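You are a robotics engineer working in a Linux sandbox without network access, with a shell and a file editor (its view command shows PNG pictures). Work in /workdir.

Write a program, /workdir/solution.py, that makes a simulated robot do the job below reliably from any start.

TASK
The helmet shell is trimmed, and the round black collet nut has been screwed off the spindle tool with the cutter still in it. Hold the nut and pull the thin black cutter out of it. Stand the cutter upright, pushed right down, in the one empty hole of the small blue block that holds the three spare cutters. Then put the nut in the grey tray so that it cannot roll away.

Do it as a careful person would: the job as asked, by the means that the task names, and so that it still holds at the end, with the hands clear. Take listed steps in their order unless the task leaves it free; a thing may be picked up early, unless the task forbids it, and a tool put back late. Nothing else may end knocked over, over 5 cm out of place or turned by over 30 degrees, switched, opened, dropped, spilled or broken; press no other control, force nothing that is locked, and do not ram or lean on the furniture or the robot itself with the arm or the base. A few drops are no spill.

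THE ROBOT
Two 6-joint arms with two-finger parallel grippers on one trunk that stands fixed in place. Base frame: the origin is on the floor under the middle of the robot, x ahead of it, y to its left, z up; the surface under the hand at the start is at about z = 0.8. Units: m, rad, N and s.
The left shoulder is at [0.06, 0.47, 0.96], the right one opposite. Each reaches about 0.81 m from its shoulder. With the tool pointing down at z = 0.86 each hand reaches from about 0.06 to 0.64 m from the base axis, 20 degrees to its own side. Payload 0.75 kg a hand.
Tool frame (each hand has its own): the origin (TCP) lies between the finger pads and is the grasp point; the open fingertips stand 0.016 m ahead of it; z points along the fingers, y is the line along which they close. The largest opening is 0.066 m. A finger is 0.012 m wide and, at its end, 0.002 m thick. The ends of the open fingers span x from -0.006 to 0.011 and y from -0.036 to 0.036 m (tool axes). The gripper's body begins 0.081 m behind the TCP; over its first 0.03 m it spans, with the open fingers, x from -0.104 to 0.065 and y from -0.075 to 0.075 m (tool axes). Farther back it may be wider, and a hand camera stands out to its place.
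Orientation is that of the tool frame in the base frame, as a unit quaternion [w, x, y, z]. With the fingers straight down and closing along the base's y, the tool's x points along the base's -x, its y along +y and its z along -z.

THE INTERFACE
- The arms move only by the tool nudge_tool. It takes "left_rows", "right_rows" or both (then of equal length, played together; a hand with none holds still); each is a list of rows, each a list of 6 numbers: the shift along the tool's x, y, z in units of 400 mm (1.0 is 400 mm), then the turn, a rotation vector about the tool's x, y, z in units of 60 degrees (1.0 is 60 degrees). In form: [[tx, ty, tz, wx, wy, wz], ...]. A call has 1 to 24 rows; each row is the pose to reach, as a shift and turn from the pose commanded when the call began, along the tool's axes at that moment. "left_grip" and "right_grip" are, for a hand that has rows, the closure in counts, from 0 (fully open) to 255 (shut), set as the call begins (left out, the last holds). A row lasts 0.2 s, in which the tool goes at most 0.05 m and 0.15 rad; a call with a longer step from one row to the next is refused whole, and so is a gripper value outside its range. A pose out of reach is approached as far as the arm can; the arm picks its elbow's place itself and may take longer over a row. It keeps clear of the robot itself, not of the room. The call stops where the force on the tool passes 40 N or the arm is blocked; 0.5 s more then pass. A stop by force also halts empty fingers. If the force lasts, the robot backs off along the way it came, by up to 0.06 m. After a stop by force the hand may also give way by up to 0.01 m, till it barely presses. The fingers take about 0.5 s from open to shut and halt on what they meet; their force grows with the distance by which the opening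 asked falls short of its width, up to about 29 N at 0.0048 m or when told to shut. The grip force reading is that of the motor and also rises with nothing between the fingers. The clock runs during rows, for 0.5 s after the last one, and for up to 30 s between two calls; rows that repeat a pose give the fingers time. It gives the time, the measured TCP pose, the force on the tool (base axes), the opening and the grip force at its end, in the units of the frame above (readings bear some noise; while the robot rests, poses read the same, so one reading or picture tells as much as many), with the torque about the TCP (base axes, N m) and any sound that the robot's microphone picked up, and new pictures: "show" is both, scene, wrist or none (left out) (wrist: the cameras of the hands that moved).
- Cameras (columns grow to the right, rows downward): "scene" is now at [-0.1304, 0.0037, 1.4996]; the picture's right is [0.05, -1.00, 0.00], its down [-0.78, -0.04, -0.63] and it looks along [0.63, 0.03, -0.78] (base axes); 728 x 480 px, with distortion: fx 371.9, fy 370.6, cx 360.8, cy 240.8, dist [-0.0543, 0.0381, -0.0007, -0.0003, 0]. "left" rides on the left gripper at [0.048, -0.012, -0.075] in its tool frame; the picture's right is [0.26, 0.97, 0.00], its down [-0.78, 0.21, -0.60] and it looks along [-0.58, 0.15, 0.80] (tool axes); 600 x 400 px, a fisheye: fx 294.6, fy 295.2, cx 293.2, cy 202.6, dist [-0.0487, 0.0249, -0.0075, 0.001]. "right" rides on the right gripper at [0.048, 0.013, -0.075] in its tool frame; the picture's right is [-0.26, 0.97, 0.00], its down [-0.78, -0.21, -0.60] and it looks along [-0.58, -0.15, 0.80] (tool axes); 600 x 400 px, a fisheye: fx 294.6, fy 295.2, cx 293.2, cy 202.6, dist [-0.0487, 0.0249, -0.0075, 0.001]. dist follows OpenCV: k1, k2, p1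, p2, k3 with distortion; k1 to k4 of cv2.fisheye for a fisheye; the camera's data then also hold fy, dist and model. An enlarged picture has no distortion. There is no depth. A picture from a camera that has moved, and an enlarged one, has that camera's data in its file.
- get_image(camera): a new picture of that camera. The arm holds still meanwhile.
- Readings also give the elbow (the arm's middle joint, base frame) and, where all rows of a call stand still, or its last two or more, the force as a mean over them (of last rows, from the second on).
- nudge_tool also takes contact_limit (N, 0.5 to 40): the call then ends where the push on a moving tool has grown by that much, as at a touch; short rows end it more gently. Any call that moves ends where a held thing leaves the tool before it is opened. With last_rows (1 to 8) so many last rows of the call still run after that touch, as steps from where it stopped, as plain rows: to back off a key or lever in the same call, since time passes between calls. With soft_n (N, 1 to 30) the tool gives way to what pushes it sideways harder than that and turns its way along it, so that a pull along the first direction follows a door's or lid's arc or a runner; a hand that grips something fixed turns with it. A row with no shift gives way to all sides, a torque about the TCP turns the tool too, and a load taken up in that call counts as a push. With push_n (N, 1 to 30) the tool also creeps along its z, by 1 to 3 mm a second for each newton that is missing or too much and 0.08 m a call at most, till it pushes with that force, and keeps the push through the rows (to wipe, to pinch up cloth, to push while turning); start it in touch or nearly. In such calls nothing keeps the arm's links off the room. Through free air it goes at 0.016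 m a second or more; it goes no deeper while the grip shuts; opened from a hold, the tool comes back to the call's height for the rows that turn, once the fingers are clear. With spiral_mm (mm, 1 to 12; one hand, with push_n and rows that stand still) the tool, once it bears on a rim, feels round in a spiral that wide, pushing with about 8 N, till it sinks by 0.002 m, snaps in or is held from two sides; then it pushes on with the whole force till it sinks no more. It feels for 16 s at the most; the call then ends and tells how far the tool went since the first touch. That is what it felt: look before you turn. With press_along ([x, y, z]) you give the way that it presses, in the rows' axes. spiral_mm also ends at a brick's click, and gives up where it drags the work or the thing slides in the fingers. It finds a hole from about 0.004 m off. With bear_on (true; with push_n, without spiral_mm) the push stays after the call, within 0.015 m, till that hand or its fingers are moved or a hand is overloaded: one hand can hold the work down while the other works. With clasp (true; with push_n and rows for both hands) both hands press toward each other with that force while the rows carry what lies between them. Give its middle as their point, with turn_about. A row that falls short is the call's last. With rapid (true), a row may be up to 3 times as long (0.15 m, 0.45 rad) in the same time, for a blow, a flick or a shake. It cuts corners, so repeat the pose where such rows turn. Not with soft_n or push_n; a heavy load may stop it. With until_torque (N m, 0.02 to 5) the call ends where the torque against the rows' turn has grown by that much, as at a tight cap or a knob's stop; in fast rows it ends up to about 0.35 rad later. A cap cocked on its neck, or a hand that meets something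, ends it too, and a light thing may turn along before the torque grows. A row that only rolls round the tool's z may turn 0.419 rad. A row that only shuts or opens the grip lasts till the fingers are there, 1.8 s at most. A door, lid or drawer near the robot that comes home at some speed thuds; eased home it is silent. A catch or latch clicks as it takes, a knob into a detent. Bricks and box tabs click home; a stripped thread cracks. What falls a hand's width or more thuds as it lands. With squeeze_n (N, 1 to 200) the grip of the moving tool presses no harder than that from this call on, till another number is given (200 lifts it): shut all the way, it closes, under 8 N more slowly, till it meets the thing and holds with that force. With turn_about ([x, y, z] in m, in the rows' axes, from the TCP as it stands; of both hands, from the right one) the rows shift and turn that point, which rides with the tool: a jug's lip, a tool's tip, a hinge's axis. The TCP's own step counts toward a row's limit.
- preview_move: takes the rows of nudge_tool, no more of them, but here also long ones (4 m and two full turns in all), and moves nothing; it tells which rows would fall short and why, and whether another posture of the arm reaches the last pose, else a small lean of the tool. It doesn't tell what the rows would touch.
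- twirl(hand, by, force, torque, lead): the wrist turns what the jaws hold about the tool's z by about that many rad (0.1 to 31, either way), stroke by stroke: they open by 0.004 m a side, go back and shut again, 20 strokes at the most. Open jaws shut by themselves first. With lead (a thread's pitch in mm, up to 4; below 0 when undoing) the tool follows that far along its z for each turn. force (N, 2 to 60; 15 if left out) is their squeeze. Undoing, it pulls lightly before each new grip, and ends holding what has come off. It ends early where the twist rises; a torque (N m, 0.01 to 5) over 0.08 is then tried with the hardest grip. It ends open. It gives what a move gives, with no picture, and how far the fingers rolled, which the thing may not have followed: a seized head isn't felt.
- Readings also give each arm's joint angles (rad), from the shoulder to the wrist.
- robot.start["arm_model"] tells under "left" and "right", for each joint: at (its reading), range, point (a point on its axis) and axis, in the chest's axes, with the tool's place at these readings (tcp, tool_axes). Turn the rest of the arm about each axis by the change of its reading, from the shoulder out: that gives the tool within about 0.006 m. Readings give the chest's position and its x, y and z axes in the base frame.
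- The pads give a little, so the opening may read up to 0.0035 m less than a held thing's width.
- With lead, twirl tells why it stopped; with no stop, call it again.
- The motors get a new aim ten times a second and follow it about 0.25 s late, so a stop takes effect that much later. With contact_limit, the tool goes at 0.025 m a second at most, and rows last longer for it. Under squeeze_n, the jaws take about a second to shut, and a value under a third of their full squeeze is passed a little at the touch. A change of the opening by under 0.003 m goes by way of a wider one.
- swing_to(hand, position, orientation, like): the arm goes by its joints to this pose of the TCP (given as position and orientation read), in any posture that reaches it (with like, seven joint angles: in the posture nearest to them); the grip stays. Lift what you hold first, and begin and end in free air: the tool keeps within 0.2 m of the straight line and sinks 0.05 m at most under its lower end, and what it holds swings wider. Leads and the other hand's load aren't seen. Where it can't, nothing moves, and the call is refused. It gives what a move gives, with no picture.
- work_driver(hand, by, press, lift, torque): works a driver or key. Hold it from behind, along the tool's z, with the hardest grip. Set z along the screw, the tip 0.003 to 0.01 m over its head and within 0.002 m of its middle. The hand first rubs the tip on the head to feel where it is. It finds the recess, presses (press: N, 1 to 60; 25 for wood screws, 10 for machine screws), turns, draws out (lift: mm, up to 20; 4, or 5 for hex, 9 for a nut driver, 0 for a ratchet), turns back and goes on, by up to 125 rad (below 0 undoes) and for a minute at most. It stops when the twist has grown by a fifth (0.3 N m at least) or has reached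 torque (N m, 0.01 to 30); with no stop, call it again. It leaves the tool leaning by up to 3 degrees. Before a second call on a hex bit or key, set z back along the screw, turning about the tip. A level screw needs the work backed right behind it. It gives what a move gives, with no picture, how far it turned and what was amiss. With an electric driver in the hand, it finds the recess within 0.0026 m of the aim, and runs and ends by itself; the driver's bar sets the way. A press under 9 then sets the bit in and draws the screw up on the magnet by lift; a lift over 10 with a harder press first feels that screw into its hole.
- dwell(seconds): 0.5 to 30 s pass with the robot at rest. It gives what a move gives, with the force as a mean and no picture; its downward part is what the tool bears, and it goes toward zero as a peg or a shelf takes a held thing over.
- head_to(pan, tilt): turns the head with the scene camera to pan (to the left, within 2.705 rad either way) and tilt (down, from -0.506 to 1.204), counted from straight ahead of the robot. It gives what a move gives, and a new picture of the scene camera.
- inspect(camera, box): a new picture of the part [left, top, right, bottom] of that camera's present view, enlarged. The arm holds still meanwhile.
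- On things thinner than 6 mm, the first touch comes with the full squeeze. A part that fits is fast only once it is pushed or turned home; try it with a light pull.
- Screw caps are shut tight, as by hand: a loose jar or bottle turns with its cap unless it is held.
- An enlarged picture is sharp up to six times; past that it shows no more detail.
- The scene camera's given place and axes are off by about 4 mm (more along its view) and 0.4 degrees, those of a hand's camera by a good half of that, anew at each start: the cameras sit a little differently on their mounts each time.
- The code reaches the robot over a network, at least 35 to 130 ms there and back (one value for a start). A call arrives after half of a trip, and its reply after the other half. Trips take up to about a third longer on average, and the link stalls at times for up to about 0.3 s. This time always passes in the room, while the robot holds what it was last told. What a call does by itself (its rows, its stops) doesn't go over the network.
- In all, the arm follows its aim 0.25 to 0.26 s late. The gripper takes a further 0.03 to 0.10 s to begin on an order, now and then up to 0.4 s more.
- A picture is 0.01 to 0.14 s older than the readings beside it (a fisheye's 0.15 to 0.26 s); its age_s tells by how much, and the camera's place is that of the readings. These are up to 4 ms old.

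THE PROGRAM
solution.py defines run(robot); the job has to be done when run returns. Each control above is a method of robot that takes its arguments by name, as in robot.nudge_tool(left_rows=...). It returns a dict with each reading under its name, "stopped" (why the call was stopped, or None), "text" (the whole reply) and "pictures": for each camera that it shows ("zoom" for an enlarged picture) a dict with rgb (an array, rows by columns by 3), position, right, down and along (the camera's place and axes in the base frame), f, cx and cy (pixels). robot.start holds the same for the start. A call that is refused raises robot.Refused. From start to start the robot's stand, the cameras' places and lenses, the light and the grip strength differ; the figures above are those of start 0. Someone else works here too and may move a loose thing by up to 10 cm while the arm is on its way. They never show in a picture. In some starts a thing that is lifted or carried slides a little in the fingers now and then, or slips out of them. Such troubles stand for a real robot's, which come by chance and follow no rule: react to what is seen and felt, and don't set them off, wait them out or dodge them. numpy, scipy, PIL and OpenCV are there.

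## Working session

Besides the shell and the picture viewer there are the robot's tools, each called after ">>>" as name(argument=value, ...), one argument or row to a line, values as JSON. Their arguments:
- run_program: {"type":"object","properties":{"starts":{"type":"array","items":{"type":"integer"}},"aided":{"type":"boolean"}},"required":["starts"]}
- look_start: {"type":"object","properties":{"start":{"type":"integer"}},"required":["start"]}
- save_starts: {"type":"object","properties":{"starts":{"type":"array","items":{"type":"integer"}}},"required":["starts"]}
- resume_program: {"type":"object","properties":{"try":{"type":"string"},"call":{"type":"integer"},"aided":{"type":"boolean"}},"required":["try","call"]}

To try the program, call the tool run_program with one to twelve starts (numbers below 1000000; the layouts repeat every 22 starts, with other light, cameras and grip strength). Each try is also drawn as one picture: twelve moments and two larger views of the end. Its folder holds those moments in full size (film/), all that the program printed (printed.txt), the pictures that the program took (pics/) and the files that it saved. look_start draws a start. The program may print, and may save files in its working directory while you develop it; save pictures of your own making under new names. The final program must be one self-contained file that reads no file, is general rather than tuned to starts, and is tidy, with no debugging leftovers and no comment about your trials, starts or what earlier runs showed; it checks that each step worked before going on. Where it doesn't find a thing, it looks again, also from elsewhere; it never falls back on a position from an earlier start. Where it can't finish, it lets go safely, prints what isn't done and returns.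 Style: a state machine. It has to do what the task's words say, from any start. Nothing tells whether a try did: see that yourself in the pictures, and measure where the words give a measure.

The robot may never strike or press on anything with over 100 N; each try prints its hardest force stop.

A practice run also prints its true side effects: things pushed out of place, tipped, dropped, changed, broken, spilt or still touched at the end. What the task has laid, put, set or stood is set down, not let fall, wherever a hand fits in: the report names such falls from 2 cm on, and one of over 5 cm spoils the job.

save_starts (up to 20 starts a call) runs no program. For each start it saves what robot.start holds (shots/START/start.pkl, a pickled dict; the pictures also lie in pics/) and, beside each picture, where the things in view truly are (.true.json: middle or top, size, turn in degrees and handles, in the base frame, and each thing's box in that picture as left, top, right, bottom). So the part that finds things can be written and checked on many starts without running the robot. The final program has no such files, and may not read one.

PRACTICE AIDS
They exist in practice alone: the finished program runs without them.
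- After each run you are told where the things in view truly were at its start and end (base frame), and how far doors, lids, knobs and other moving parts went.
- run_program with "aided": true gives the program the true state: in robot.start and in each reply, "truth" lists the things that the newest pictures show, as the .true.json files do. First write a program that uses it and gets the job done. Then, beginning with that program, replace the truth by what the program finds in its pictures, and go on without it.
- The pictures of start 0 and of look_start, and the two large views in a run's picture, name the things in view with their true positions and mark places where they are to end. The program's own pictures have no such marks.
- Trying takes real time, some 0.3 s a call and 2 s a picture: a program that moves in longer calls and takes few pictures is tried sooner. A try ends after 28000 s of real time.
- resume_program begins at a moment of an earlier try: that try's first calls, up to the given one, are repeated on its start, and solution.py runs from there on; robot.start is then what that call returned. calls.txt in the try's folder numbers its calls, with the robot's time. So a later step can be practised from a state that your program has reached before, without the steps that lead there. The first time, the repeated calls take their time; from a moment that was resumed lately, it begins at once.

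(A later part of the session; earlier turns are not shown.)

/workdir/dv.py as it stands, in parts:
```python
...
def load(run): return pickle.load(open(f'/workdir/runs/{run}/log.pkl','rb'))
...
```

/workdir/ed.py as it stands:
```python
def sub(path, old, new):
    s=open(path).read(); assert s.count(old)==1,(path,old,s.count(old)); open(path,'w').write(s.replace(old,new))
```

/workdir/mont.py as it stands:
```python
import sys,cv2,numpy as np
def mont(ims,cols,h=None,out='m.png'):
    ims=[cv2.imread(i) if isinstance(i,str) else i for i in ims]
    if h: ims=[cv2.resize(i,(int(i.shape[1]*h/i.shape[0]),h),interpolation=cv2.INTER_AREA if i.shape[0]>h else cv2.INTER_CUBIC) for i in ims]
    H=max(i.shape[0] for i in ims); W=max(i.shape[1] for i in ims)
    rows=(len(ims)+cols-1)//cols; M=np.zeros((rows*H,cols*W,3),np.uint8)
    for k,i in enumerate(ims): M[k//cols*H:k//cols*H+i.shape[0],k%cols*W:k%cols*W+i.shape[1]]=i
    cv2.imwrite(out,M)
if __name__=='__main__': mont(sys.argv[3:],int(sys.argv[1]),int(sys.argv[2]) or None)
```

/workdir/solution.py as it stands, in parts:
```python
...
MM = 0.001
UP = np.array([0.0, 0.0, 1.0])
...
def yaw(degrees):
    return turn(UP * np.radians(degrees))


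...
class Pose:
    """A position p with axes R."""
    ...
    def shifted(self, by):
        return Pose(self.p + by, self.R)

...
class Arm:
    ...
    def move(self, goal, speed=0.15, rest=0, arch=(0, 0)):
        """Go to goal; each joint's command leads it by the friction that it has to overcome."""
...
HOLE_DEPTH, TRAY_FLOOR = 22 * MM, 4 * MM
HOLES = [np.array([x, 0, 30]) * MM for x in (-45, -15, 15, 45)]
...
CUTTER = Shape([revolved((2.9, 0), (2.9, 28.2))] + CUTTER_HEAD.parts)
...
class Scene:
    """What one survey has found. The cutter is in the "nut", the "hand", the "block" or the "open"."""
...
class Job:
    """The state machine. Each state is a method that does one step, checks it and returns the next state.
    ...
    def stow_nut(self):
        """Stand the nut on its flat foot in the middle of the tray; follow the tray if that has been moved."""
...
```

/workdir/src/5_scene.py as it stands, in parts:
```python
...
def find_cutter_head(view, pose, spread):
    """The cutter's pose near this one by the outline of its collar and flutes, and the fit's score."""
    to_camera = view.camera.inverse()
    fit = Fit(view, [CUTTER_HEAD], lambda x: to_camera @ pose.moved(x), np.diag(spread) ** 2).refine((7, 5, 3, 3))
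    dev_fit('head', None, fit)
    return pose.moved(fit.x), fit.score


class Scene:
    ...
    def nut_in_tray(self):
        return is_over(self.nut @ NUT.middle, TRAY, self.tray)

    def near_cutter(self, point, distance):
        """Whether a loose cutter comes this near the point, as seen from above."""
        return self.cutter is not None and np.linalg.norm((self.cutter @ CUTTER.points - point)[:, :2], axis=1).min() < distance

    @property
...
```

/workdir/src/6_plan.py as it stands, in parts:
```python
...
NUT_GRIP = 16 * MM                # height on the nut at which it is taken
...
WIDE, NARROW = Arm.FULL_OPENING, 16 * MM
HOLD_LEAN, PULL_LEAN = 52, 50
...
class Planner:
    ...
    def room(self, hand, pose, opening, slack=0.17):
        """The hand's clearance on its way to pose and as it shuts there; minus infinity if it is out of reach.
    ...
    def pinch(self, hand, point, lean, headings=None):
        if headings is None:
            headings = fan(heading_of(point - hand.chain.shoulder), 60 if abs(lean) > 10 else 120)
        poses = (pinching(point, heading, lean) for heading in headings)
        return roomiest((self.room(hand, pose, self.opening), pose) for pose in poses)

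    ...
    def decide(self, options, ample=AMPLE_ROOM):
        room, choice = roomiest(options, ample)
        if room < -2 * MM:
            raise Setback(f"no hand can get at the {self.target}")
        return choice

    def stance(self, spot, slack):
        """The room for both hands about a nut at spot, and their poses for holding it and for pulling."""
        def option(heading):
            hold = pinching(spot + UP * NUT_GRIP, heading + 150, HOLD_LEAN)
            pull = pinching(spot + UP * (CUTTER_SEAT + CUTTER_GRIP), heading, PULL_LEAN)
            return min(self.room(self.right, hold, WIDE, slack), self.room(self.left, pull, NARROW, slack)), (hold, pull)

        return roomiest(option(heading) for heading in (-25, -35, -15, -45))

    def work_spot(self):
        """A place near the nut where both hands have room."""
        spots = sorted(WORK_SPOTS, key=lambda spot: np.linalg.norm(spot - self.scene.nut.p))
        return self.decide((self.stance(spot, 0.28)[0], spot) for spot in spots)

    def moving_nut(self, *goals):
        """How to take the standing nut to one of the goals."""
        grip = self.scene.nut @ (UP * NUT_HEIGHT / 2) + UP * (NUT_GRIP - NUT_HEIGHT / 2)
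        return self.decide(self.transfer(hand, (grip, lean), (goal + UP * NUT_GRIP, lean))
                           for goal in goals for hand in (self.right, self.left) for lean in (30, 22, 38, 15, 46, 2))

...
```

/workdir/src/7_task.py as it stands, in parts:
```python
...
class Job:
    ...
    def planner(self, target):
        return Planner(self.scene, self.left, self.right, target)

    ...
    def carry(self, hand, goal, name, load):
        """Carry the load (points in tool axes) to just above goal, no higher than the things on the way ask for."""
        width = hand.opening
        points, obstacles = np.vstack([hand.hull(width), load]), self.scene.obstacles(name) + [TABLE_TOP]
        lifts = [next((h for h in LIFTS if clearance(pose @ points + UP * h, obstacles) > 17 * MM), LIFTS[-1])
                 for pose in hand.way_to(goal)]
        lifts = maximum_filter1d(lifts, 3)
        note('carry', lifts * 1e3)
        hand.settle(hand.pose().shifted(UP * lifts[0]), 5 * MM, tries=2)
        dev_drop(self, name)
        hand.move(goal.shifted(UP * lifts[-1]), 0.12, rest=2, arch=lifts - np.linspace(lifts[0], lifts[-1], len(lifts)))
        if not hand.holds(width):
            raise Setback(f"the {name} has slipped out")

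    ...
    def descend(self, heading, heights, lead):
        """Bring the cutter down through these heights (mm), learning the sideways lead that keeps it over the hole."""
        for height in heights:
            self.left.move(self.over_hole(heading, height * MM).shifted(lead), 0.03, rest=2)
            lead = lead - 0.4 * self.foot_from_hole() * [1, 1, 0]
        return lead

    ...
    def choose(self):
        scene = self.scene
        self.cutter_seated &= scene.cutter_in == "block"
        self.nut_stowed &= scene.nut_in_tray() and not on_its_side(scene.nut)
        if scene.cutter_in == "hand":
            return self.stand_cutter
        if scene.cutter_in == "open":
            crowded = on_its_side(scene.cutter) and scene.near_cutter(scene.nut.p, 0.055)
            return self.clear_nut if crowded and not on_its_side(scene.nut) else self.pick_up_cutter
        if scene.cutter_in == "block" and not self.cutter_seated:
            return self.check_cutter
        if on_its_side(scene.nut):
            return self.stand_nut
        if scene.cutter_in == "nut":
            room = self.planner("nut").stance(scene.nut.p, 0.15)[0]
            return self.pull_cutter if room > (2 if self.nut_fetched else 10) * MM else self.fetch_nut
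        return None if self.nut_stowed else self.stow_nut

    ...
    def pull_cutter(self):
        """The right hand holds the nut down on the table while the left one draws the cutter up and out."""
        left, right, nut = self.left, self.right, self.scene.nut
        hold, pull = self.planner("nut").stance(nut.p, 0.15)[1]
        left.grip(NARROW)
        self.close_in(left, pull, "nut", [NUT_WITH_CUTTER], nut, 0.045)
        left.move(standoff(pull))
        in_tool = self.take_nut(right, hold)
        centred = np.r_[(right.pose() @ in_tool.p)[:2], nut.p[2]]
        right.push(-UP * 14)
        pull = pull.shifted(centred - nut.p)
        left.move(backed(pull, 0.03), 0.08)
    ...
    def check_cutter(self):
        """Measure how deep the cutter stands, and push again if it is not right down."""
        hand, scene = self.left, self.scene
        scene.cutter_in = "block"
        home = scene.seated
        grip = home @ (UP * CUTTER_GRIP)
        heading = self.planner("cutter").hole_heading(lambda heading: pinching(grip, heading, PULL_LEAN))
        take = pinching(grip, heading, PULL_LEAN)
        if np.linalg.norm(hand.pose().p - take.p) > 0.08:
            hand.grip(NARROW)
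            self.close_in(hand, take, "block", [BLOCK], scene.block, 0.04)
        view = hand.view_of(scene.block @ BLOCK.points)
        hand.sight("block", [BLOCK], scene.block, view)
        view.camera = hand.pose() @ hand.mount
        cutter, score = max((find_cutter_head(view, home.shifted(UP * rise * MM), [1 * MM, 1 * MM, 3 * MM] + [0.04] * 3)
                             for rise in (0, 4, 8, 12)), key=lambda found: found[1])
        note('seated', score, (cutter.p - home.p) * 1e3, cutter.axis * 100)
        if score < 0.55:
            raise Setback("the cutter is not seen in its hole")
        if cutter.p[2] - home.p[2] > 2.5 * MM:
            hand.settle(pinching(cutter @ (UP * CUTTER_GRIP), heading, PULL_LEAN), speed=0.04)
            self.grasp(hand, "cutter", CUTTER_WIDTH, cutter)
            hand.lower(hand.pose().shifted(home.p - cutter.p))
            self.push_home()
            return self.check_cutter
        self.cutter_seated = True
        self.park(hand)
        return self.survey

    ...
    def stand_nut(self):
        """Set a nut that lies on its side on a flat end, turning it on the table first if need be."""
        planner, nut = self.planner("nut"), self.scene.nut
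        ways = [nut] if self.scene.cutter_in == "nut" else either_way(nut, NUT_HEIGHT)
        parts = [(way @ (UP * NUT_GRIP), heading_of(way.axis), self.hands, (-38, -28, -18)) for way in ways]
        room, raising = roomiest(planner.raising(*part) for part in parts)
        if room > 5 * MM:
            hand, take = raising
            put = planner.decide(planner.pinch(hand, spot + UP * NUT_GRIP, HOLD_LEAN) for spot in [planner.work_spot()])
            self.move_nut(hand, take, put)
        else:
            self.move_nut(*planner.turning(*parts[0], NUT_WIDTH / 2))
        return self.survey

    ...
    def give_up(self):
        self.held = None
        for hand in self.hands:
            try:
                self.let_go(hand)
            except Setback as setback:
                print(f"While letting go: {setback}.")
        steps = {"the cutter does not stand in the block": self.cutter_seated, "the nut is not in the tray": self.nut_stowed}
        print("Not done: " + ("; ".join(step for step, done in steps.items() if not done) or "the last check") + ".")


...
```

```bash
cd /workdir && cat > e9.py <<'EOF'
from ed import sub
sub('src/5_scene.py', '''        return self.cutter is not None and np.linalg.norm((self.cutter @ CUTTER.points - point)[:, :2], axis=1).min() < distance
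''', '''        if self.cutter is None:
            return False
        return np.linalg.norm((self.cutter @ CUTTER.points - point)[:, :2], axis=1).min() < distance
''')
sub('src/6_plan.py', '''            return min(self.room(self.right, hold, WIDE, slack), self.room(self.left, pull, NARROW, slack)), (hold, pull)
''', '''            room = min(self.room(self.right, hold, WIDE, slack), self.room(self.left, pull, NARROW, slack))
            return room, (hold, pull)
''')
sub('src/6_plan.py', '''    def stance(self, spot, slack):''', '''    def stance(self, spot, slack=0.15):''')
sub('src/7_task.py', '''            room = self.planner("nut").stance(scene.nut.p, 0.15)[0]
''', '''            room = self.planner("nut").stance(scene.nut.p)[0]
''')
sub('src/7_task.py', '''.stance(nut.p, 0.15)[1]''', '''.stance(nut.p)[1]''')
sub('src/7_task.py', '''        hand.move(goal.shifted(UP * lifts[-1]), 0.12, rest=2, arch=lifts - np.linspace(lifts[0], lifts[-1], len(lifts)))
''', '''        arch = lifts - np.linspace(lifts[0], lifts[-1], len(lifts))
        hand.move(goal.shifted(UP * lifts[-1]), 0.12, rest=2, arch=arch)
''')
sub('src/7_task.py', '''"""Bring the cutter down through these heights (mm), learning the sideways lead that keeps it over the hole."""''',
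 '''"""Lower the cutter through these heights (mm), learning the sideways lead that keeps it over the hole."""''')
sub('src/7_task.py', '''        cutter, score = max((find_cutter_head(view, home.shifted(UP * rise * MM), [1 * MM, 1 * MM, 3 * MM] + [0.04] * 3)
                             for rise in (0, 4, 8, 12)), key=lambda found: found[1])
''', '''        spread = [1 * MM, 1 * MM, 3 * MM] + [0.04] * 3
        cutter, score = max((find_cutter_head(view, home.shifted(UP * rise * MM), spread) for rise in (0, 4, 8, 12)),
                            key=lambda found: found[1])
''')
sub('src/7_task.py', '''planner.decide(planner.pinch(hand, spot + UP * NUT_GRIP, HOLD_LEAN) for spot in [planner.work_spot()])''',
 '''planner.decide([planner.pinch(hand, planner.work_spot() + UP * NUT_GRIP, HOLD_LEAN)])''')
sub('src/7_task.py', '''        steps = {"the cutter does not stand in the block": self.cutter_seated, "the nut is not in the tray": self.nut_stowed}
''', '''        steps = {"the cutter does not stand in the block": self.cutter_seated,
                 "the nut does not stand in the tray": self.nut_stowed}
''')
sub('src/7_task.py', '''        scene = self.scene
        self.nut_stowed = scene.nut_in_tray()  # if it has fallen in, it may be too near a wall to be taken again
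        hand, take, put = self.planner("nut").moving_nut(scene.tray.p + UP * TRAY_FLOOR)
''', '''        scene, planner = self.scene, self.planner("nut")
        self.nut_stowed = scene.nut_in_tray()  # if it has fallen in, it may be too near a wall to be taken again
        try:
            hand, take, put = planner.moving_nut(scene.tray.p + UP * TRAY_FLOOR)
        except Setback:
            if self.nut_stowed or planner.stance(scene.nut.p)[0] > 2 * MM:
                raise
            return self.fetch_nut  # the hand that can take the nut leaves it for the one that reaches the tray
''')
EOF
python3 e9.py && cat > tidy.sh <<'EOF'
cd /workdir; cat src/[0-7]_*.py | grep -vE '^\s*(note|dev_fit|dev_drop)\(' > solution.py
EOF
sh tidy.sh && python3 -m py_compile solution.py && wc solution.py && awk 'length > 119' solution.py; grep -nE 'note|dev_|describe' solution.py
cat > lint.py <<'EOF'
import ast, re, collections, builtins
src=open('/workdir/solution.py').read(); t=ast.parse(src)
uses=collections.Counter()
for n in ast.walk(t):
    if isinstance(n,ast.Name) and isinstance(n.ctx,ast.Load): uses[n.id]+=1
    if isinstance(n,ast.Attribute) and isinstance(n.ctx,ast.Load): uses[n.attr]+=1
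defs=set()
for n in ast.walk(t):
    if isinstance(n,(ast.FunctionDef,ast.ClassDef)): defs.add(n.name)
    if isinstance(n,ast.Name) and isinstance(n.ctx,ast.Store): defs.add(n.id)
    if isinstance(n,ast.Attribute) and isinstance(n.ctx,ast.Store): defs.add(n.attr)
    if isinstance(n,(ast.Import,ast.ImportFrom)):
        for a in n.names: defs.add(a.asname or a.name)
    if isinstance(n,ast.arg): defs.add(n.arg)
    if isinstance(n,ast.ExceptHandler) and n.name: defs.add(n.name)
print('unused',[d for d in defs if not uses[d]])
print('undefined',{n.id for n in ast.walk(t) if isinstance(n,ast.Name) and n.id not in defs and not hasattr(builtins,n.id)})
for f in ast.walk(t):
    if isinstance(f,ast.FunctionDef):
        loads={n.id for n in ast.walk(f) if isinstance(n,ast.Name) and isinstance(n.ctx,ast.Load)}
        stores={n.id for n in ast.walk(f) if isinstance(n,ast.Name) and isinstance(n.ctx,ast.Store)}|{a.arg for a in f.args.args}
        u=stores-loads-{'_','self'}
        if u: print(f.name,u)
EOF
python3 lint.py
```

```text
 1436  7796 67051 solution.py
unused ['__matmul__', '_']
undefined set()
```

```bash
cd /workdir && cat dv.py && cat > b24.py <<'EOF'
import pickle, numpy as np
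from solution import *
start=pickle.load(open('/workdir/shots/2/start.pkl','rb'))
class R: pass
R.start=start
for p in ([0.337,0.206,0.8],[0.33,0.24,0.8],[0.30,0.26,0.8],[0.36,0.19,0.8]):
    j=Job(R); y0=0.05
    s=j.scene=Scene(None,'block'); s.block=Pose([0.45,y0+0.17,0.8],yaw(90)); s.tray=Pose([0.45,y0-0.19,0.8],yaw(90)); s.hole=HOLES[0]
    s.nut=Pose(p); P=j.planner('nut')
    try:
        print(p,'direct',P.moving_nut(s.tray.p+UP*0.004)[0].side)
    except Setback as e:
        print(p,j.stow_nut().__name__, P.stance(s.nut.p)[0])
        spot=P.work_spot(); h,a,b=P.moving_nut(spot); s.nut=Pose(spot)
        print('  ',h.side,spot, j.planner('nut').moving_nut(s.tray.p+UP*0.004)[0].side)
EOF
python3 b24.py
```

```text
import pickle,sys,glob,os,time,numpy as np
sys.path.insert(0,'/workdir')
from mont import mont
os.makedirs('/tmp/w',exist_ok=True); _src=open('/workdir/solution.py').read(); os.chdir('/tmp/w'); exec(_src); os.chdir('/workdir')
np.set_printoptions(precision=2,suppress=True,linewidth=220)
def dev_fit(*a): pass
def load(run): return pickle.load(open(f'/workdir/runs/{run}/log.pkl','rb'))
def overlay(pic,view,items,z=2,crop=True,pad=25):
    rgb=cv2.resize(pic['rgb'],view.clear.shape[::-1],interpolation=cv2.INTER_AREA)
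    im=cv2.resize(np.ascontiguousarray(rgb[...,::-1]),None,fx=z,fy=z,interpolation=cv2.INTER_CUBIC); A=[]
    for sh,pose in items:
        P,_=sh.outline(view,pose); px=view.pixels(pose@P); A.append(px)
        for u in px: cv2.circle(im,tuple(np.round(((u+0.5)*z-0.5)*8).astype(int)),6,(0,0,255),-1,cv2.LINE_AA,3)
    A=np.vstack(A)
    if crop and len(A):
        a=np.clip((A.min(0)-pad)*z,0,None).astype(int); b=((A.max(0)+pad)*z).astype(int); im=im[a[1]:b[1],a[0]:b[0]]
    return im
def truth(rep,name): return [t for t in rep['truth'] if t['name']==name][0]
[0.337, 0.206, 0.8] fetch_nut -inf
   left [0.29 0.13 0.8 ] right
[0.33, 0.24, 0.8] fetch_nut -inf
   left [0.29 0.13 0.8 ] right
[0.3, 0.26, 0.8] fetch_nut -inf
   left [0.29 0.13 0.8 ] right
[0.36, 0.19, 0.8] fetch_nut -inf
   left [0.29 0.13 0.8 ] right
```

>>> run_program(
  starts=[49,50,51,52,53,54,55,56,57,58,59,60],
)

```text
start 49: the program ran to its end; ended at 187 s after 121 calls; force stops 0; side effects: none; picture: runs/026_start49/film.png
truly, at the start (base frame, m): collet nut middle [0.47, 0.05, 0.812], turned -90.0 degrees; black router burr middle [0.47, 0.05, 0.839], turned -90.0 degrees; fourth burr stand hole top [0.45, 0.175, 0.808], turned -90.0 degrees; scrap tray middle [0.45, -0.14, 0.822], turned -90.0 degrees; thick router burr middle [0.45, 0.205, 0.833], turned -90.0 degrees; slim router burr middle [0.45, 0.235, 0.833], turned -90.0 degrees; burr stand middle [0.45, 0.22, 0.815], turned -90.0 degrees; medium router burr middle [0.45, 0.265, 0.833], turned -90.0 degrees; toggle clamp lever middle [0.629, -0.247, 0.917], turned to -0.0 degrees (shut 0.0, open 62.0)
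truly, at the end (base frame, m): collet nut middle [0.452, -0.14, 0.816], turned 174.0 degrees; black router burr middle [0.449, 0.173, 0.833], turned -77.0 degrees; fourth burr stand hole top [0.448, 0.175, 0.808], turned -91.0 degrees; scrap tray middle [0.451, -0.139, 0.822], turned -90.0 degrees; medium router burr middle [0.45, 0.265, 0.833], turned -91.0 degrees; slim router burr middle [0.449, 0.235, 0.833], turned -91.0 degrees; thick router burr middle [0.449, 0.205, 0.833], turned -91.0 degrees; burr stand middle [0.449, 0.22, 0.815], turned -91.0 degrees; toggle clamp lever middle [0.629, -0.247, 0.917], turned to -0.0 degrees (shut 0.0, open 62.0)
truly, parts that move: toggle clamp lever turns from 0 (shut) to 62 (open) degrees: -0 at the start, -0 to -0 on the way, -0 at the end; toggle clamp arm turns from -1 (shut) to 100 (open) degrees: 0 at the start, 0 to 0 on the way, 0 at the end
Done: the cutter stands in the block and the nut stands in the tray.

start 50: the program ran to its end; ended at 191 s after 127 calls; force stops 0; side effects: none; picture: runs/026_start50/film.png
truly, at the start (base frame, m): collet nut middle [0.47, 0.0, 0.812], turned -90.0 degrees; black router burr middle [0.47, 0.0, 0.839], turned -90.0 degrees; fourth burr stand hole top [0.45, 0.125, 0.808], turned -90.0 degrees; scrap tray middle [0.45, -0.19, 0.822], turned -90.0 degrees; thick router burr middle [0.45, 0.155, 0.833], turned -90.0 degrees; slim router burr middle [0.45, 0.185, 0.833], turned -90.0 degrees; medium router burr middle [0.45, 0.215, 0.833], turned -90.0 degrees; burr stand middle [0.45, 0.17, 0.815], turned -90.0 degrees; spindle tool middle [0.69, 0.141, 0.867], turned 0.0 degrees; toggle clamp lever middle [0.629, -0.297, 0.917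], turned to -0.0 degrees (shut 0.0, open 62.0)
truly, at the end (base frame, m): collet nut middle [0.456, -0.19, 0.816], turned -102.0 degrees; black router burr middle [0.451, 0.125, 0.833], turned -13.0 degrees; fourth burr stand hole top [0.45, 0.125, 0.808], turned -90.0 degrees; scrap tray middle [0.451, -0.188, 0.822], turned -90.0 degrees; medium router burr middle [0.45, 0.215, 0.833], turned -90.0 degrees; slim router burr middle [0.45, 0.185, 0.833], turned -90.0 degrees; thick router burr middle [0.45, 0.155, 0.833], turned -90.0 degrees; burr stand middle [0.45, 0.17, 0.815], turned -90.0 degrees; toggle clamp lever middle [0.629, -0.297, 0.917], turned to -0.0 degrees (shut 0.0, open 62.0)
truly, parts that move: toggle clamp lever turns from 0 (shut) to 62 (open) degrees: -0 at the start, -0 to -0 on the way, -0 at the end; toggle clamp arm turns from -1 (shut) to 100 (open) degrees: 0 at the start, 0 to 0 on the way, 0 at the end
Done: the cutter stands in the block and the nut stands in the tray.

start 51: the program ran to its end; ended at 180 s after 121 calls; force stops 0; side effects: none; picture: runs/026_start51/film.png
truly, at the start (base frame, m): collet nut middle [0.47, -0.05, 0.812], turned -90.0 degrees; black router burr middle [0.47, -0.05, 0.839], turned -90.0 degrees; fourth burr stand hole top [0.45, 0.075, 0.808], turned -90.0 degrees; scrap tray middle [0.45, -0.24, 0.822], turned -90.0 degrees; thick router burr middle [0.45, 0.105, 0.833], turned -90.0 degrees; slim router burr middle [0.45, 0.135, 0.833], turned -90.0 degrees; medium router burr middle [0.45, 0.165, 0.833], turned -90.0 degrees; burr stand middle [0.45, 0.12, 0.815], turned -90.0 degrees; toggle clamp lever middle [0.629, -0.347, 0.917], turned to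 -0.0 degrees (shut 0.0, open 62.0); spindle tool middle [0.69, 0.091, 0.867], turned 0.0 degrees; toggle clamp arm middle [0.768, -0.347, 0.916], turned to 0.0 degrees (shut -1.0, open 100.0)
truly, at the end (base frame, m): collet nut middle [0.453, -0.236, 0.816], turned -102.0 degrees; black router burr middle [0.45, 0.074, 0.833], turned -23.0 degrees; fourth burr stand hole top [0.45, 0.076, 0.808], turned -90.0 degrees; scrap tray middle [0.452, -0.239, 0.822], turned -90.0 degrees; medium router burr middle [0.45, 0.166, 0.833], turned -90.0 degrees; slim router burr middle [0.45, 0.136, 0.833], turned -90.0 degrees; thick router burr middle [0.45, 0.106, 0.833], turned -90.0 degrees; toggle clamp lever middle [0.629, -0.347, 0.917], turned to -0.0 degrees (shut 0.0, open 62.0); burr stand middle [0.45, 0.121, 0.815], turned -90.0 degrees
truly, parts that move: toggle clamp lever turns from 0 (shut) to 62 (open) degrees: -0 at the start, -0 to -0 on the way, -0 at the end; toggle clamp arm turns from -1 (shut) to 100 (open) degrees: 0 at the start, 0 to 0 on the way, 0 at the end
Done: the cutter stands in the block and the nut stands in the tray.

start 52: the program ran to its end; ended at 206 s after 131 calls; force stops 0; side effects: none; picture: runs/026_start52/film.png
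truly, at the start (base frame, m): collet nut middle [0.47, 0.05, 0.812], turned -90.0 degrees; black router burr middle [0.47, 0.05, 0.839], turned -90.0 degrees; fourth burr stand hole top [0.45, 0.175, 0.808], turned -90.0 degrees; scrap tray middle [0.45, -0.14, 0.822], turned -90.0 degrees; thick router burr middle [0.45, 0.205, 0.833], turned -90.0 degrees; toggle clamp lever middle [0.629, -0.247, 0.917], turned to -0.0 degrees (shut 0.0, open 62.0); slim router burr middle [0.45, 0.235, 0.833], turned -90.0 degrees; medium router burr middle [0.45, 0.265, 0.833], turned -90.0 degrees; burr stand middle [0.45, 0.22, 0.815], turned -90.0 degrees
truly, at the end (base frame, m): collet nut middle [0.447, -0.136, 0.816], turned -178.0 degrees; black router burr middle [0.448, 0.175, 0.833], turned -81.0 degrees; fourth burr stand hole top [0.449, 0.174, 0.808], turned -91.0 degrees; scrap tray middle [0.45, -0.14, 0.822], turned -90.0 degrees; medium router burr middle [0.45, 0.264, 0.833], turned -91.0 degrees; slim router burr middle [0.45, 0.234, 0.833], turned -91.0 degrees; thick router burr middle [0.449, 0.204, 0.833], turned -91.0 degrees; burr stand middle [0.449, 0.219, 0.815], turned -91.0 degrees; toggle clamp lever middle [0.629, -0.247, 0.917], turned to -0.0 degrees (shut 0.0, open 62.0)
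truly, parts that move: toggle clamp lever turns from 0 (shut) to 62 (open) degrees: -0 at the start, -0 to -0 on the way, -0 at the end; toggle clamp arm turns from -1 (shut) to 100 (open) degrees: 0 at the start, 0 to 0 on the way, 0 at the end
Setback in stow_nut: the nut is not where it was seen.
Done: the cutter stands in the block and the nut stands in the tray.

start 53: the program ran to its end; ended at 204 s after 139 calls; force stops 0; side effects: none; picture: runs/026_start53/film.png
truly, at the start (base frame, m): collet nut middle [0.47, 0.0, 0.812], turned -90.0 degrees; black router burr middle [0.47, 0.0, 0.839], turned -90.0 degrees; fourth burr stand hole top [0.45, 0.125, 0.808], turned -90.0 degrees; scrap tray middle [0.45, -0.19, 0.822], turned -90.0 degrees; thick router burr middle [0.45, 0.155, 0.833], turned -90.0 degrees; slim router burr middle [0.45, 0.185, 0.833], turned -90.0 degrees; medium router burr middle [0.45, 0.215, 0.833], turned -90.0 degrees; burr stand middle [0.45, 0.17, 0.815], turned -90.0 degrees; spindle tool middle [0.69, 0.141, 0.867], turned 0.0 degrees; toggle clamp lever middle [0.629, -0.297, 0.917], turned to -0.0 degrees (shut 0.0, open 62.0)
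truly, at the end (base frame, m): collet nut middle [0.451, -0.185, 0.816], turned -80.0 degrees; black router burr middle [0.449, 0.125, 0.833], turned 0.0 degrees; fourth burr stand hole top [0.45, 0.125, 0.808], turned -90.0 degrees; scrap tray middle [0.452, -0.189, 0.822], turned -90.0 degrees; medium router burr middle [0.45, 0.215, 0.833], turned -90.0 degrees; slim router burr middle [0.45, 0.185, 0.833], turned -90.0 degrees; thick router burr middle [0.45, 0.155, 0.833], turned -90.0 degrees; burr stand middle [0.45, 0.17, 0.815], turned -90.0 degrees; toggle clamp lever middle [0.629, -0.297, 0.917], turned to -0.0 degrees (shut 0.0, open 62.0)
truly, parts that move: toggle clamp lever turns from 0 (shut) to 62 (open) degrees: -0 at the start, -0 to -0 on the way, -0 at the end; toggle clamp arm turns from -1 (shut) to 100 (open) degrees: 0 at the start, 0 to 0 on the way, 0 at the end
Done: the cutter stands in the block and the nut stands in the tray.

start 54: the program ran to its end; ended at 209 s after 131 calls; force stops 0; side effects: none; picture: runs/026_start54/film.png
truly, at the start (base frame, m): collet nut middle [0.47, -0.05, 0.812], turned -90.0 degrees; black router burr middle [0.47, -0.05, 0.839], turned -90.0 degrees; fourth burr stand hole top [0.45, 0.075, 0.808], turned -90.0 degrees; scrap tray middle [0.45, -0.24, 0.822], turned -90.0 degrees; thick router burr middle [0.45, 0.105, 0.833], turned -90.0 degrees; slim router burr middle [0.45, 0.135, 0.833], turned -90.0 degrees; medium router burr middle [0.45, 0.165, 0.833], turned -90.0 degrees; burr stand middle [0.45, 0.12, 0.815], turned -90.0 degrees; toggle clamp lever middle [0.629, -0.347, 0.917], turned to -0.0 degrees (shut 0.0, open 62.0)
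truly, at the end (base frame, m): collet nut middle [0.449, -0.239, 0.816], turned -146.0 degrees; black router burr middle [0.449, 0.074, 0.833], turned -11.0 degrees; fourth burr stand hole top [0.45, 0.075, 0.808], turned -90.0 degrees; scrap tray middle [0.451, -0.239, 0.822], turned -90.0 degrees; medium router burr middle [0.45, 0.165, 0.833], turned -90.0 degrees; slim router burr middle [0.45, 0.135, 0.833], turned -90.0 degrees; toggle clamp lever middle [0.629, -0.347, 0.917], turned to -0.0 degrees (shut 0.0, open 62.0); thick router burr middle [0.45, 0.105, 0.833], turned -90.0 degrees; burr stand middle [0.45, 0.12, 0.815], turned -90.0 degrees
truly, parts that move: toggle clamp lever turns from 0 (shut) to 62 (open) degrees: -0 at the start, -0 to -0 on the way, -0 at the end; toggle clamp arm turns from -1 (shut) to 100 (open) degrees: 0 at the start, 0 to 0 on the way, 0 at the end
Setback in stow_nut: the nut is not where it was seen.
Done: the cutter stands in the block and the nut stands in the tray.

start 55: the program ran to its end; ended at 220 s after 136 calls; force stops 0; side effects: none; picture: runs/026_start55/film.png
truly, at the start (base frame, m): collet nut middle [0.47, 0.05, 0.812], turned -90.0 degrees; black router burr middle [0.47, 0.05, 0.839], turned -90.0 degrees; fourth burr stand hole top [0.45, 0.175, 0.808], turned -90.0 degrees; scrap tray middle [0.45, -0.14, 0.822], turned -90.0 degrees; thick router burr middle [0.45, 0.205, 0.833], turned -90.0 degrees; slim router burr middle [0.45, 0.235, 0.833], turned -90.0 degrees; burr stand middle [0.45, 0.22, 0.815], turned -90.0 degrees; medium router burr middle [0.45, 0.265, 0.833], turned -90.0 degrees; toggle clamp lever middle [0.629, -0.247, 0.917], turned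 to -0.0 degrees (shut 0.0, open 62.0); spindle tool middle [0.69, 0.191, 0.867], turned 0.0 degrees
truly, at the end (base frame, m): collet nut middle [0.45, -0.132, 0.816], turned 161.0 degrees; black router burr middle [0.452, 0.176, 0.833], turned -108.0 degrees; fourth burr stand hole top [0.451, 0.175, 0.808], turned -90.0 degrees; scrap tray middle [0.45, -0.139, 0.822], turned -90.0 degrees; medium router burr middle [0.45, 0.265, 0.833], turned -90.0 degrees; slim router burr middle [0.45, 0.235, 0.833], turned -90.0 degrees; thick router burr middle [0.451, 0.205, 0.833], turned -90.0 degrees; burr stand middle [0.451, 0.22, 0.815], turned -90.0 degrees; toggle clamp lever middle [0.629, -0.247, 0.917], turned to -0.0 degrees (shut 0.0, open 62.0)
truly, parts that move: toggle clamp lever turns from 0 (shut) to 62 (open) degrees: -0 at the start, -0 to -0 on the way, -0 at the end; toggle clamp arm turns from -1 (shut) to 100 (open) degrees: 0 at the start, 0 to 0 on the way, 0 at the end
Setback in stow_nut: the nut is not where it was seen.
Done: the cutter stands in the block and the nut stands in the tray.

start 56: the program ran to its end; ended at 189 s after 120 calls; force stops 0; side effects: none; picture: runs/026_start56/film.png
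truly, at the start (base frame, m): collet nut middle [0.47, 0.0, 0.812], turned -90.0 degrees; black router burr middle [0.47, 0.0, 0.839], turned -90.0 degrees; fourth burr stand hole top [0.45, 0.125, 0.808], turned -90.0 degrees; scrap tray middle [0.45, -0.19, 0.822], turned -90.0 degrees; thick router burr middle [0.45, 0.155, 0.833], turned -90.0 degrees; slim router burr middle [0.45, 0.185, 0.833], turned -90.0 degrees; burr stand middle [0.45, 0.17, 0.815], turned -90.0 degrees; medium router burr middle [0.45, 0.215, 0.833], turned -90.0 degrees; toggle clamp lever middle [0.629, -0.297, 0.917], turned to -0.0 degrees (shut 0.0, open 62.0); spindle tool middle [0.69, 0.141, 0.867], turned 0.0 degrees; toggle clamp arm middle [0.768, -0.297, 0.916], turned to 0.0 degrees (shut -1.0, open 100.0)
truly, at the end (base frame, m): collet nut middle [0.457, -0.194, 0.816], turned -103.0 degrees; black router burr middle [0.449, 0.124, 0.833], turned -20.0 degrees; fourth burr stand hole top [0.449, 0.125, 0.808], turned -91.0 degrees; scrap tray middle [0.451, -0.189, 0.822], turned -90.0 degrees; medium router burr middle [0.451, 0.215, 0.833], turned -91.0 degrees; slim router burr middle [0.45, 0.185, 0.833], turned -91.0 degrees; thick router burr middle [0.45, 0.155, 0.833], turned -91.0 degrees; burr stand middle [0.45, 0.17, 0.815], turned -91.0 degrees; toggle clamp lever middle [0.629, -0.297, 0.917], turned to -0.0 degrees (shut 0.0, open 62.0)
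truly, parts that move: toggle clamp lever turns from 0 (shut) to 62 (open) degrees: -0 at the start, -0 to -0 on the way, -0 at the end; toggle clamp arm turns from -1 (shut) to 100 (open) degrees: 0 at the start, 0 to 0 on the way, 0 at the end
Done: the cutter stands in the block and the nut stands in the tray.

start 57: the program ran to its end; ended at 177 s after 119 calls; force stops 0; side effects: none; picture: runs/026_start57/film.png
truly, at the start (base frame, m): collet nut middle [0.47, -0.05, 0.812], turned -90.0 degrees; black router burr middle [0.47, -0.05, 0.839], turned -90.0 degrees; fourth burr stand hole top [0.45, 0.075, 0.808], turned -90.0 degrees; scrap tray middle [0.45, -0.24, 0.822], turned -90.0 degrees; toggle clamp lever middle [0.629, -0.347, 0.917], turned to -0.0 degrees (shut 0.0, open 62.0); thick router burr middle [0.45, 0.105, 0.833], turned -90.0 degrees; slim router burr middle [0.45, 0.135, 0.833], turned -90.0 degrees; medium router burr middle [0.45, 0.165, 0.833], turned -90.0 degrees; burr stand middle [0.45, 0.12, 0.815], turned -90.0 degrees; toggle clamp arm middle [0.768, -0.347, 0.916], turned to 0.0 degrees (shut -1.0, open 100.0); carbon helmet shell middle [0.827, -0.338, 0.981], turned -90.0 degrees
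truly, at the end (base frame, m): collet nut middle [0.456, -0.252, 0.816], turned -87.0 degrees; black router burr middle [0.45, 0.075, 0.833], turned 4.0 degrees; fourth burr stand hole top [0.45, 0.075, 0.808], turned -90.0 degrees; scrap tray middle [0.453, -0.238, 0.822], turned -90.0 degrees; medium router burr middle [0.45, 0.165, 0.833], turned -90.0 degrees; slim router burr middle [0.45, 0.135, 0.833], turned -90.0 degrees; thick router burr middle [0.45, 0.105, 0.833], turned -90.0 degrees; toggle clamp lever middle [0.629, -0.347, 0.917], turned to -0.0 degrees (shut 0.0, open 62.0); burr stand middle [0.45, 0.12, 0.815], turned -90.0 degrees
truly, parts that move: toggle clamp lever turns from 0 (shut) to 62 (open) degrees: -0 at the start, -0 to -0 on the way, -0 at the end; toggle clamp arm turns from -1 (shut) to 100 (open) degrees: 0 at the start, 0 to 0 on the way, 0 at the end
Done: the cutter stands in the block and the nut stands in the tray.

start 58: the program ran to its end; ended at 209 s after 132 calls; force stops 0; side effects: none; picture: runs/026_start58/film.png
truly, at the start (base frame, m): collet nut middle [0.47, 0.05, 0.812], turned -90.0 degrees; black router burr middle [0.47, 0.05, 0.839], turned -90.0 degrees; fourth burr stand hole top [0.45, 0.175, 0.808], turned -90.0 degrees; scrap tray middle [0.45, -0.14, 0.822], turned -90.0 degrees; thick router burr middle [0.45, 0.205, 0.833], turned -90.0 degrees; slim router burr middle [0.45, 0.235, 0.833], turned -90.0 degrees; burr stand middle [0.45, 0.22, 0.815], turned -90.0 degrees; medium router burr middle [0.45, 0.265, 0.833], turned -90.0 degrees; toggle clamp lever middle [0.629, -0.247, 0.917], turned to -0.0 degrees (shut 0.0, open 62.0); spindle tool middle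 [0.69, 0.191, 0.867], turned 0.0 degrees
truly, at the end (base frame, m): collet nut middle [0.457, -0.14, 0.816], turned 169.0 degrees; black router burr middle [0.451, 0.174, 0.833], turned -91.0 degrees; fourth burr stand hole top [0.451, 0.175, 0.808], turned -90.0 degrees; scrap tray middle [0.451, -0.139, 0.822], turned -90.0 degrees; medium router burr middle [0.45, 0.265, 0.833], turned -90.0 degrees; slim router burr middle [0.45, 0.235, 0.833], turned -90.0 degrees; thick router burr middle [0.45, 0.205, 0.833], turned -90.0 degrees; burr stand middle [0.45, 0.22, 0.815], turned -90.0 degrees; toggle clamp lever middle [0.629, -0.247, 0.917], turned to -0.0 degrees (shut 0.0, open 62.0)
truly, parts that move: toggle clamp lever turns from 0 (shut) to 62 (open) degrees: -0 at the start, -0 to -0 on the way, -0 at the end; toggle clamp arm turns from -1 (shut) to 100 (open) degrees: 0 at the start, 0 to 0 on the way, 0 at the end
Setback in stow_nut: the nut is not where it was seen.
Done: the cutter stands in the block and the nut stands in the tray.

start 59: the program ran to its end; ended at 182 s after 119 calls; force stops 0; side effects: none; picture: runs/026_start59/film.png
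truly, at the start (base frame, m): collet nut middle [0.47, 0.05, 0.812], turned -90.0 degrees; black router burr middle [0.47, 0.05, 0.839], turned -90.0 degrees; fourth burr stand hole top [0.45, 0.175, 0.808], turned -90.0 degrees; scrap tray middle [0.45, -0.14, 0.822], turned -90.0 degrees; thick router burr middle [0.45, 0.205, 0.833], turned -90.0 degrees; slim router burr middle [0.45, 0.235, 0.833], turned -90.0 degrees; medium router burr middle [0.45, 0.265, 0.833], turned -90.0 degrees; burr stand middle [0.45, 0.22, 0.815], turned -90.0 degrees; toggle clamp lever middle [0.629, -0.247, 0.917], turned to -0.0 degrees (shut 0.0, open 62.0); spindle tool middle [0.69, 0.191, 0.867], turned 0.0 degrees
truly, at the end (base frame, m): collet nut middle [0.453, -0.133, 0.816], turned 146.0 degrees; black router burr middle [0.451, 0.176, 0.833], turned -106.0 degrees; fourth burr stand hole top [0.451, 0.175, 0.808], turned -90.0 degrees; scrap tray middle [0.45, -0.139, 0.822], turned -90.0 degrees; medium router burr middle [0.45, 0.265, 0.833], turned -90.0 degrees; slim router burr middle [0.451, 0.235, 0.833], turned -90.0 degrees; thick router burr middle [0.451, 0.205, 0.833], turned -90.0 degrees; burr stand middle [0.451, 0.22, 0.815], turned -90.0 degrees; toggle clamp lever middle [0.629, -0.247, 0.917], turned to -0.0 degrees (shut 0.0, open 62.0)
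truly, parts that move: toggle clamp lever turns from 0 (shut) to 62 (open) degrees: -0 at the start, -0 to -0 on the way, -0 at the end; toggle clamp arm turns from -1 (shut) to 100 (open) degrees: 0 at the start, 0 to 0 on the way, 0 at the end
Done: the cutter stands in the block and the nut stands in the tray.

start 60: the program ran to its end; ended at 223 s after 138 calls; force stops 0; side effects: none; picture: runs/026_start60/film.png
truly, at the start (base frame, m): collet nut middle [0.47, 0.05, 0.812], turned -90.0 degrees; black router burr middle [0.47, 0.05, 0.839], turned -90.0 degrees; fourth burr stand hole top [0.45, 0.175, 0.808], turned -90.0 degrees; scrap tray middle [0.45, -0.14, 0.822], turned -90.0 degrees; thick router burr middle [0.45, 0.205, 0.833], turned -90.0 degrees; toggle clamp lever middle [0.629, -0.247, 0.917], turned to -0.0 degrees (shut 0.0, open 62.0); slim router burr middle [0.45, 0.235, 0.833], turned -90.0 degrees; burr stand middle [0.45, 0.22, 0.815], turned -90.0 degrees; medium router burr middle [0.45, 0.265, 0.833], turned -90.0 degrees
truly, at the end (base frame, m): collet nut middle [0.451, -0.142, 0.816], turned 98.0 degrees; black router burr middle [0.451, 0.174, 0.833], turned -89.0 degrees; fourth burr stand hole top [0.45, 0.175, 0.808], turned -90.0 degrees; scrap tray middle [0.451, -0.139, 0.822], turned -90.0 degrees; medium router burr middle [0.45, 0.265, 0.833], turned -90.0 degrees; slim router burr middle [0.45, 0.235, 0.833], turned -90.0 degrees; thick router burr middle [0.45, 0.205, 0.833], turned -90.0 degrees; burr stand middle [0.45, 0.22, 0.815], turned -90.0 degrees; toggle clamp lever middle [0.629, -0.247, 0.917], turned to -0.0 degrees (shut 0.0, open 62.0)
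truly, parts that move: toggle clamp lever turns from 0 (shut) to 62 (open) degrees: -0 at the start, -0 to -0 on the way, -0 at the end; toggle clamp arm turns from -1 (shut) to 100 (open) degrees: 0 at the start, 0 to 0 on the way, 0 at the end
Setback in stow_nut: the nut is not where it was seen.
Done: the cutter stands in the block and the nut stands in the tray.
```

View /workdir/runs/026_start60/film.png

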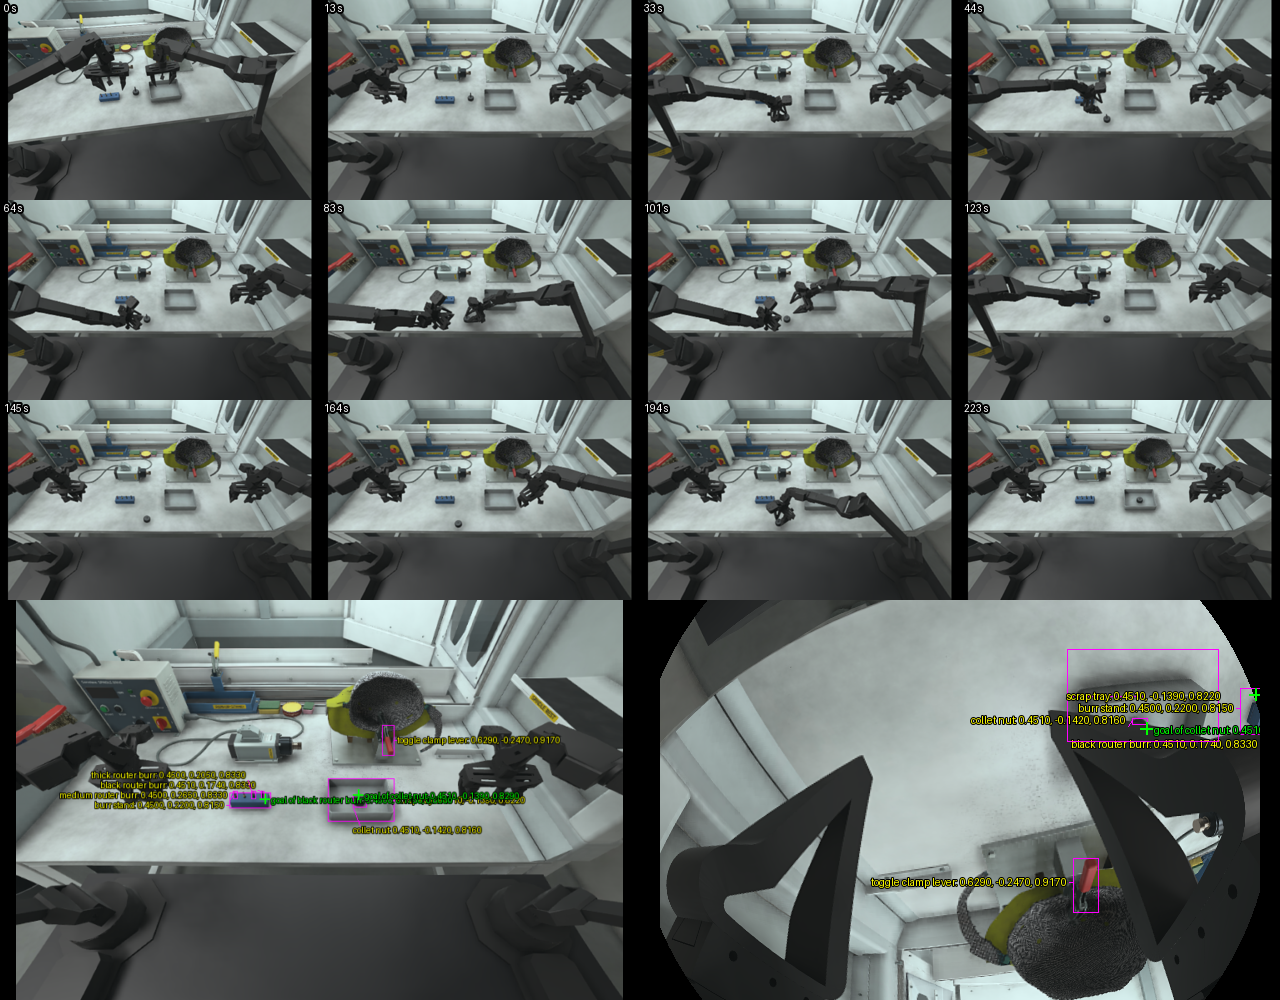

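```bash
cd /workdir && cat mont.py; for s in 52 54 55 58 60; do echo == $s; ls runs/026_start$s/pics/*.png | xargs -n1 basename | tr '\n' ' '; echo; done; sed -n 85,140p runs/026_start60/calls.txt | cut -c1-110
```

```text
import sys,cv2,numpy as np
def mont(ims,cols,h=None,out='m.png'):
    ims=[cv2.imread(i) if isinstance(i,str) else i for i in ims]
    if h: ims=[cv2.resize(i,(int(i.shape[1]*h/i.shape[0]),h),interpolation=cv2.INTER_AREA if i.shape[0]>h else cv2.INTER_CUBIC) for i in ims]
    H=max(i.shape[0] for i in ims); W=max(i.shape[1] for i in ims)
    rows=(len(ims)+cols-1)//cols; M=np.zeros((rows*H,cols*W,3),np.uint8)
    for k,i in enumerate(ims): M[k//cols*H:k//cols*H+i.shape[0],k%cols*W:k%cols*W+i.shape[1]]=i
    cv2.imwrite(out,M)
if __name__=='__main__': mont(sys.argv[3:],int(sys.argv[1]),int(sys.argv[2]) or None)
== 52
000_left.png 000_right.png 000_scene.png 002_zoom.png 005_zoom.png 006_scene.png 007_zoom.png 008_zoom.png 012_zoom.png 014_zoom.png 039_zoom.png 040_zoom.png 046_zoom.png 049_zoom.png 055_zoom.png 058_zoom.png 082_zoom.png 083_zoom.png 089_zoom.png 107_zoom.png 112_zoom.png 113_zoom.png 114_zoom.png 120_zoom.png 122_zoom.png 128_zoom.png 129_zoom.png 130_zoom.png 135_zoom.png 137_zoom.png 145_zoom.png 157_zoom.png 158_zoom.png 159_zoom.png 
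== 54
000_left.png 000_right.png 000_scene.png 002_zoom.png 005_zoom.png 006_scene.png 007_zoom.png 008_zoom.png 012_zoom.png 014_zoom.png 041_zoom.png 042_zoom.png 046_zoom.png 048_zoom.png 055_zoom.png 057_zoom.png 083_zoom.png 084_zoom.png 090_zoom.png 108_zoom.png 113_zoom.png 114_zoom.png 115_zoom.png 120_zoom.png 123_zoom.png 128_zoom.png 129_zoom.png 130_zoom.png 135_zoom.png 137_zoom.png 146_zoom.png 157_zoom.png 158_zoom.png 159_zoom.png 
== 55
000_left.png 000_right.png 000_scene.png 002_zoom.png 005_zoom.png 006_scene.png 007_zoom.png 008_zoom.png 012_zoom.png 015_zoom.png 039_zoom.png 040_zoom.png 044_zoom.png 046_zoom.png 053_zoom.png 055_zoom.png 083_zoom.png 084_zoom.png 090_zoom.png 109_zoom.png 114_zoom.png 115_zoom.png 116_zoom.png 121_zoom.png 124_zoom.png 130_zoom.png 131_zoom.png 132_zoom.png 137_zoom.png 139_zoom.png 149_zoom.png 162_zoom.png 163_zoom.png 164_zoom.png 
== 58
000_left.png 000_right.png 000_scene.png 002_zoom.png 005_zoom.png 006_scene.png 007_zoom.png 008_zoom.png 012_zoom.png 015_zoom.png 035_zoom.png 036_zoom.png 042_zoom.png 044_zoom.png 051_zoom.png 053_zoom.png 078_zoom.png 079_zoom.png 085_zoom.png 104_zoom.png 108_zoom.png 109_zoom.png 110_zoom.png 116_zoom.png 118_zoom.png 124_zoom.png 125_zoom.png 126_zoom.png 132_zoom.png 134_zoom.png 143_zoom.png 159_zoom.png 160_zoom.png 161_zoom.png 
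== 60
000_left.png 000_right.png 000_scene.png 002_zoom.png 005_zoom.png 006_scene.png 007_zoom.png 008_zoom.png 012_zoom.png 015_zoom.png 040_zoom.png 041_zoom.png 046_zoom.png 049_zoom.png 055_zoom.png 058_zoom.png 082_zoom.png 083_zoom.png 089_zoom.png 109_zoom.png 113_zoom.png 114_zoom.png 116_zoom.png 121_zoom.png 123_zoom.png 129_zoom.png 130_zoom.png 131_zoom.png 137_zoom.png 139_zoom.png 150_zoom.png 165_zoom.png 166_zoom.png 167_zoom.png 
85 134.6 s nudge_tool
86 135.8 s nudge_tool
87 137.6 s nudge_tool
88 137.7 s inspect
89 139.3 s nudge_tool
90 140.1 s nudge_tool
91 143.5 s nudge_tool
92 143.6 s inspect
93 144.9 s inspect
94 145.8 s inspect
95 147.2 s nudge_tool
96 151.2 s nudge_tool
97 155.0 s nudge_tool
98 155.1 s inspect
99 157.4 s nudge_tool
100 157.4 s inspect
101 159.0 s nudge_tool
102 160.0 s nudge_tool
103 163.8 s nudge_tool
104 167.3 s nudge_tool
105 167.4 s inspect
106 168.8 s inspect
107 169.6 s inspect
108 172.4 s nudge_tool
109 177.9 s nudge_tool
110 183.1 s nudge_tool
111 183.2 s inspect
112 185.5 s nudge_tool
113 185.5 s inspect
114 188.0 s nudge_tool
115 189.2 s nudge_tool
116 190.4 s nudge_tool
117 191.8 s nudge_tool
118 193.5 s nudge_tool
119 194.7 s nudge_tool
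120 199.7 s nudge_tool
121 204.7 s nudge_tool
122 204.8 s inspect
123 206.3 s nudge_tool
124 207.1 s nudge_tool
125 208.1 s nudge_tool
126 208.9 s nudge_tool
127 209.7 s nudge_tool
128 210.4 s nudge_tool
129 211.2 s nudge_tool
130 212.2 s nudge_tool
131 213.6 s nudge_tool
132 215.0 s nudge_tool
133 216.4 s nudge_tool
134 217.8 s nudge_tool
135 221.2 s nudge_tool
136 221.2 s inspect
137 222.6 s inspect
138 223.3 s inspect
```

```bash
cd /workdir && R=runs/026_start; python3 mont.py 2 220 ${R}52/pics/112_zoom.png ${R}52/pics/128_zoom.png ${R}54/pics/113_zoom.png ${R}54/pics/128_zoom.png ${R}55/pics/114_zoom.png ${R}55/pics/130_zoom.png ${R}58/pics/108_zoom.png ${R}58/pics/124_zoom.png ${R}60/pics/113_zoom.png ${R}60/pics/129_zoom.png && cp m.png m_moved.png && python3 - <<'EOF'
import glob
from mont import mont
ims=[]
for s in range(49,61):
    z=sorted(glob.glob(f'runs/026_start{s}/pics/*_zoom.png')); ims+=z[-2:]
mont(ims,6,220,'m_end.png')
EOF
```

```text
(no output)
```

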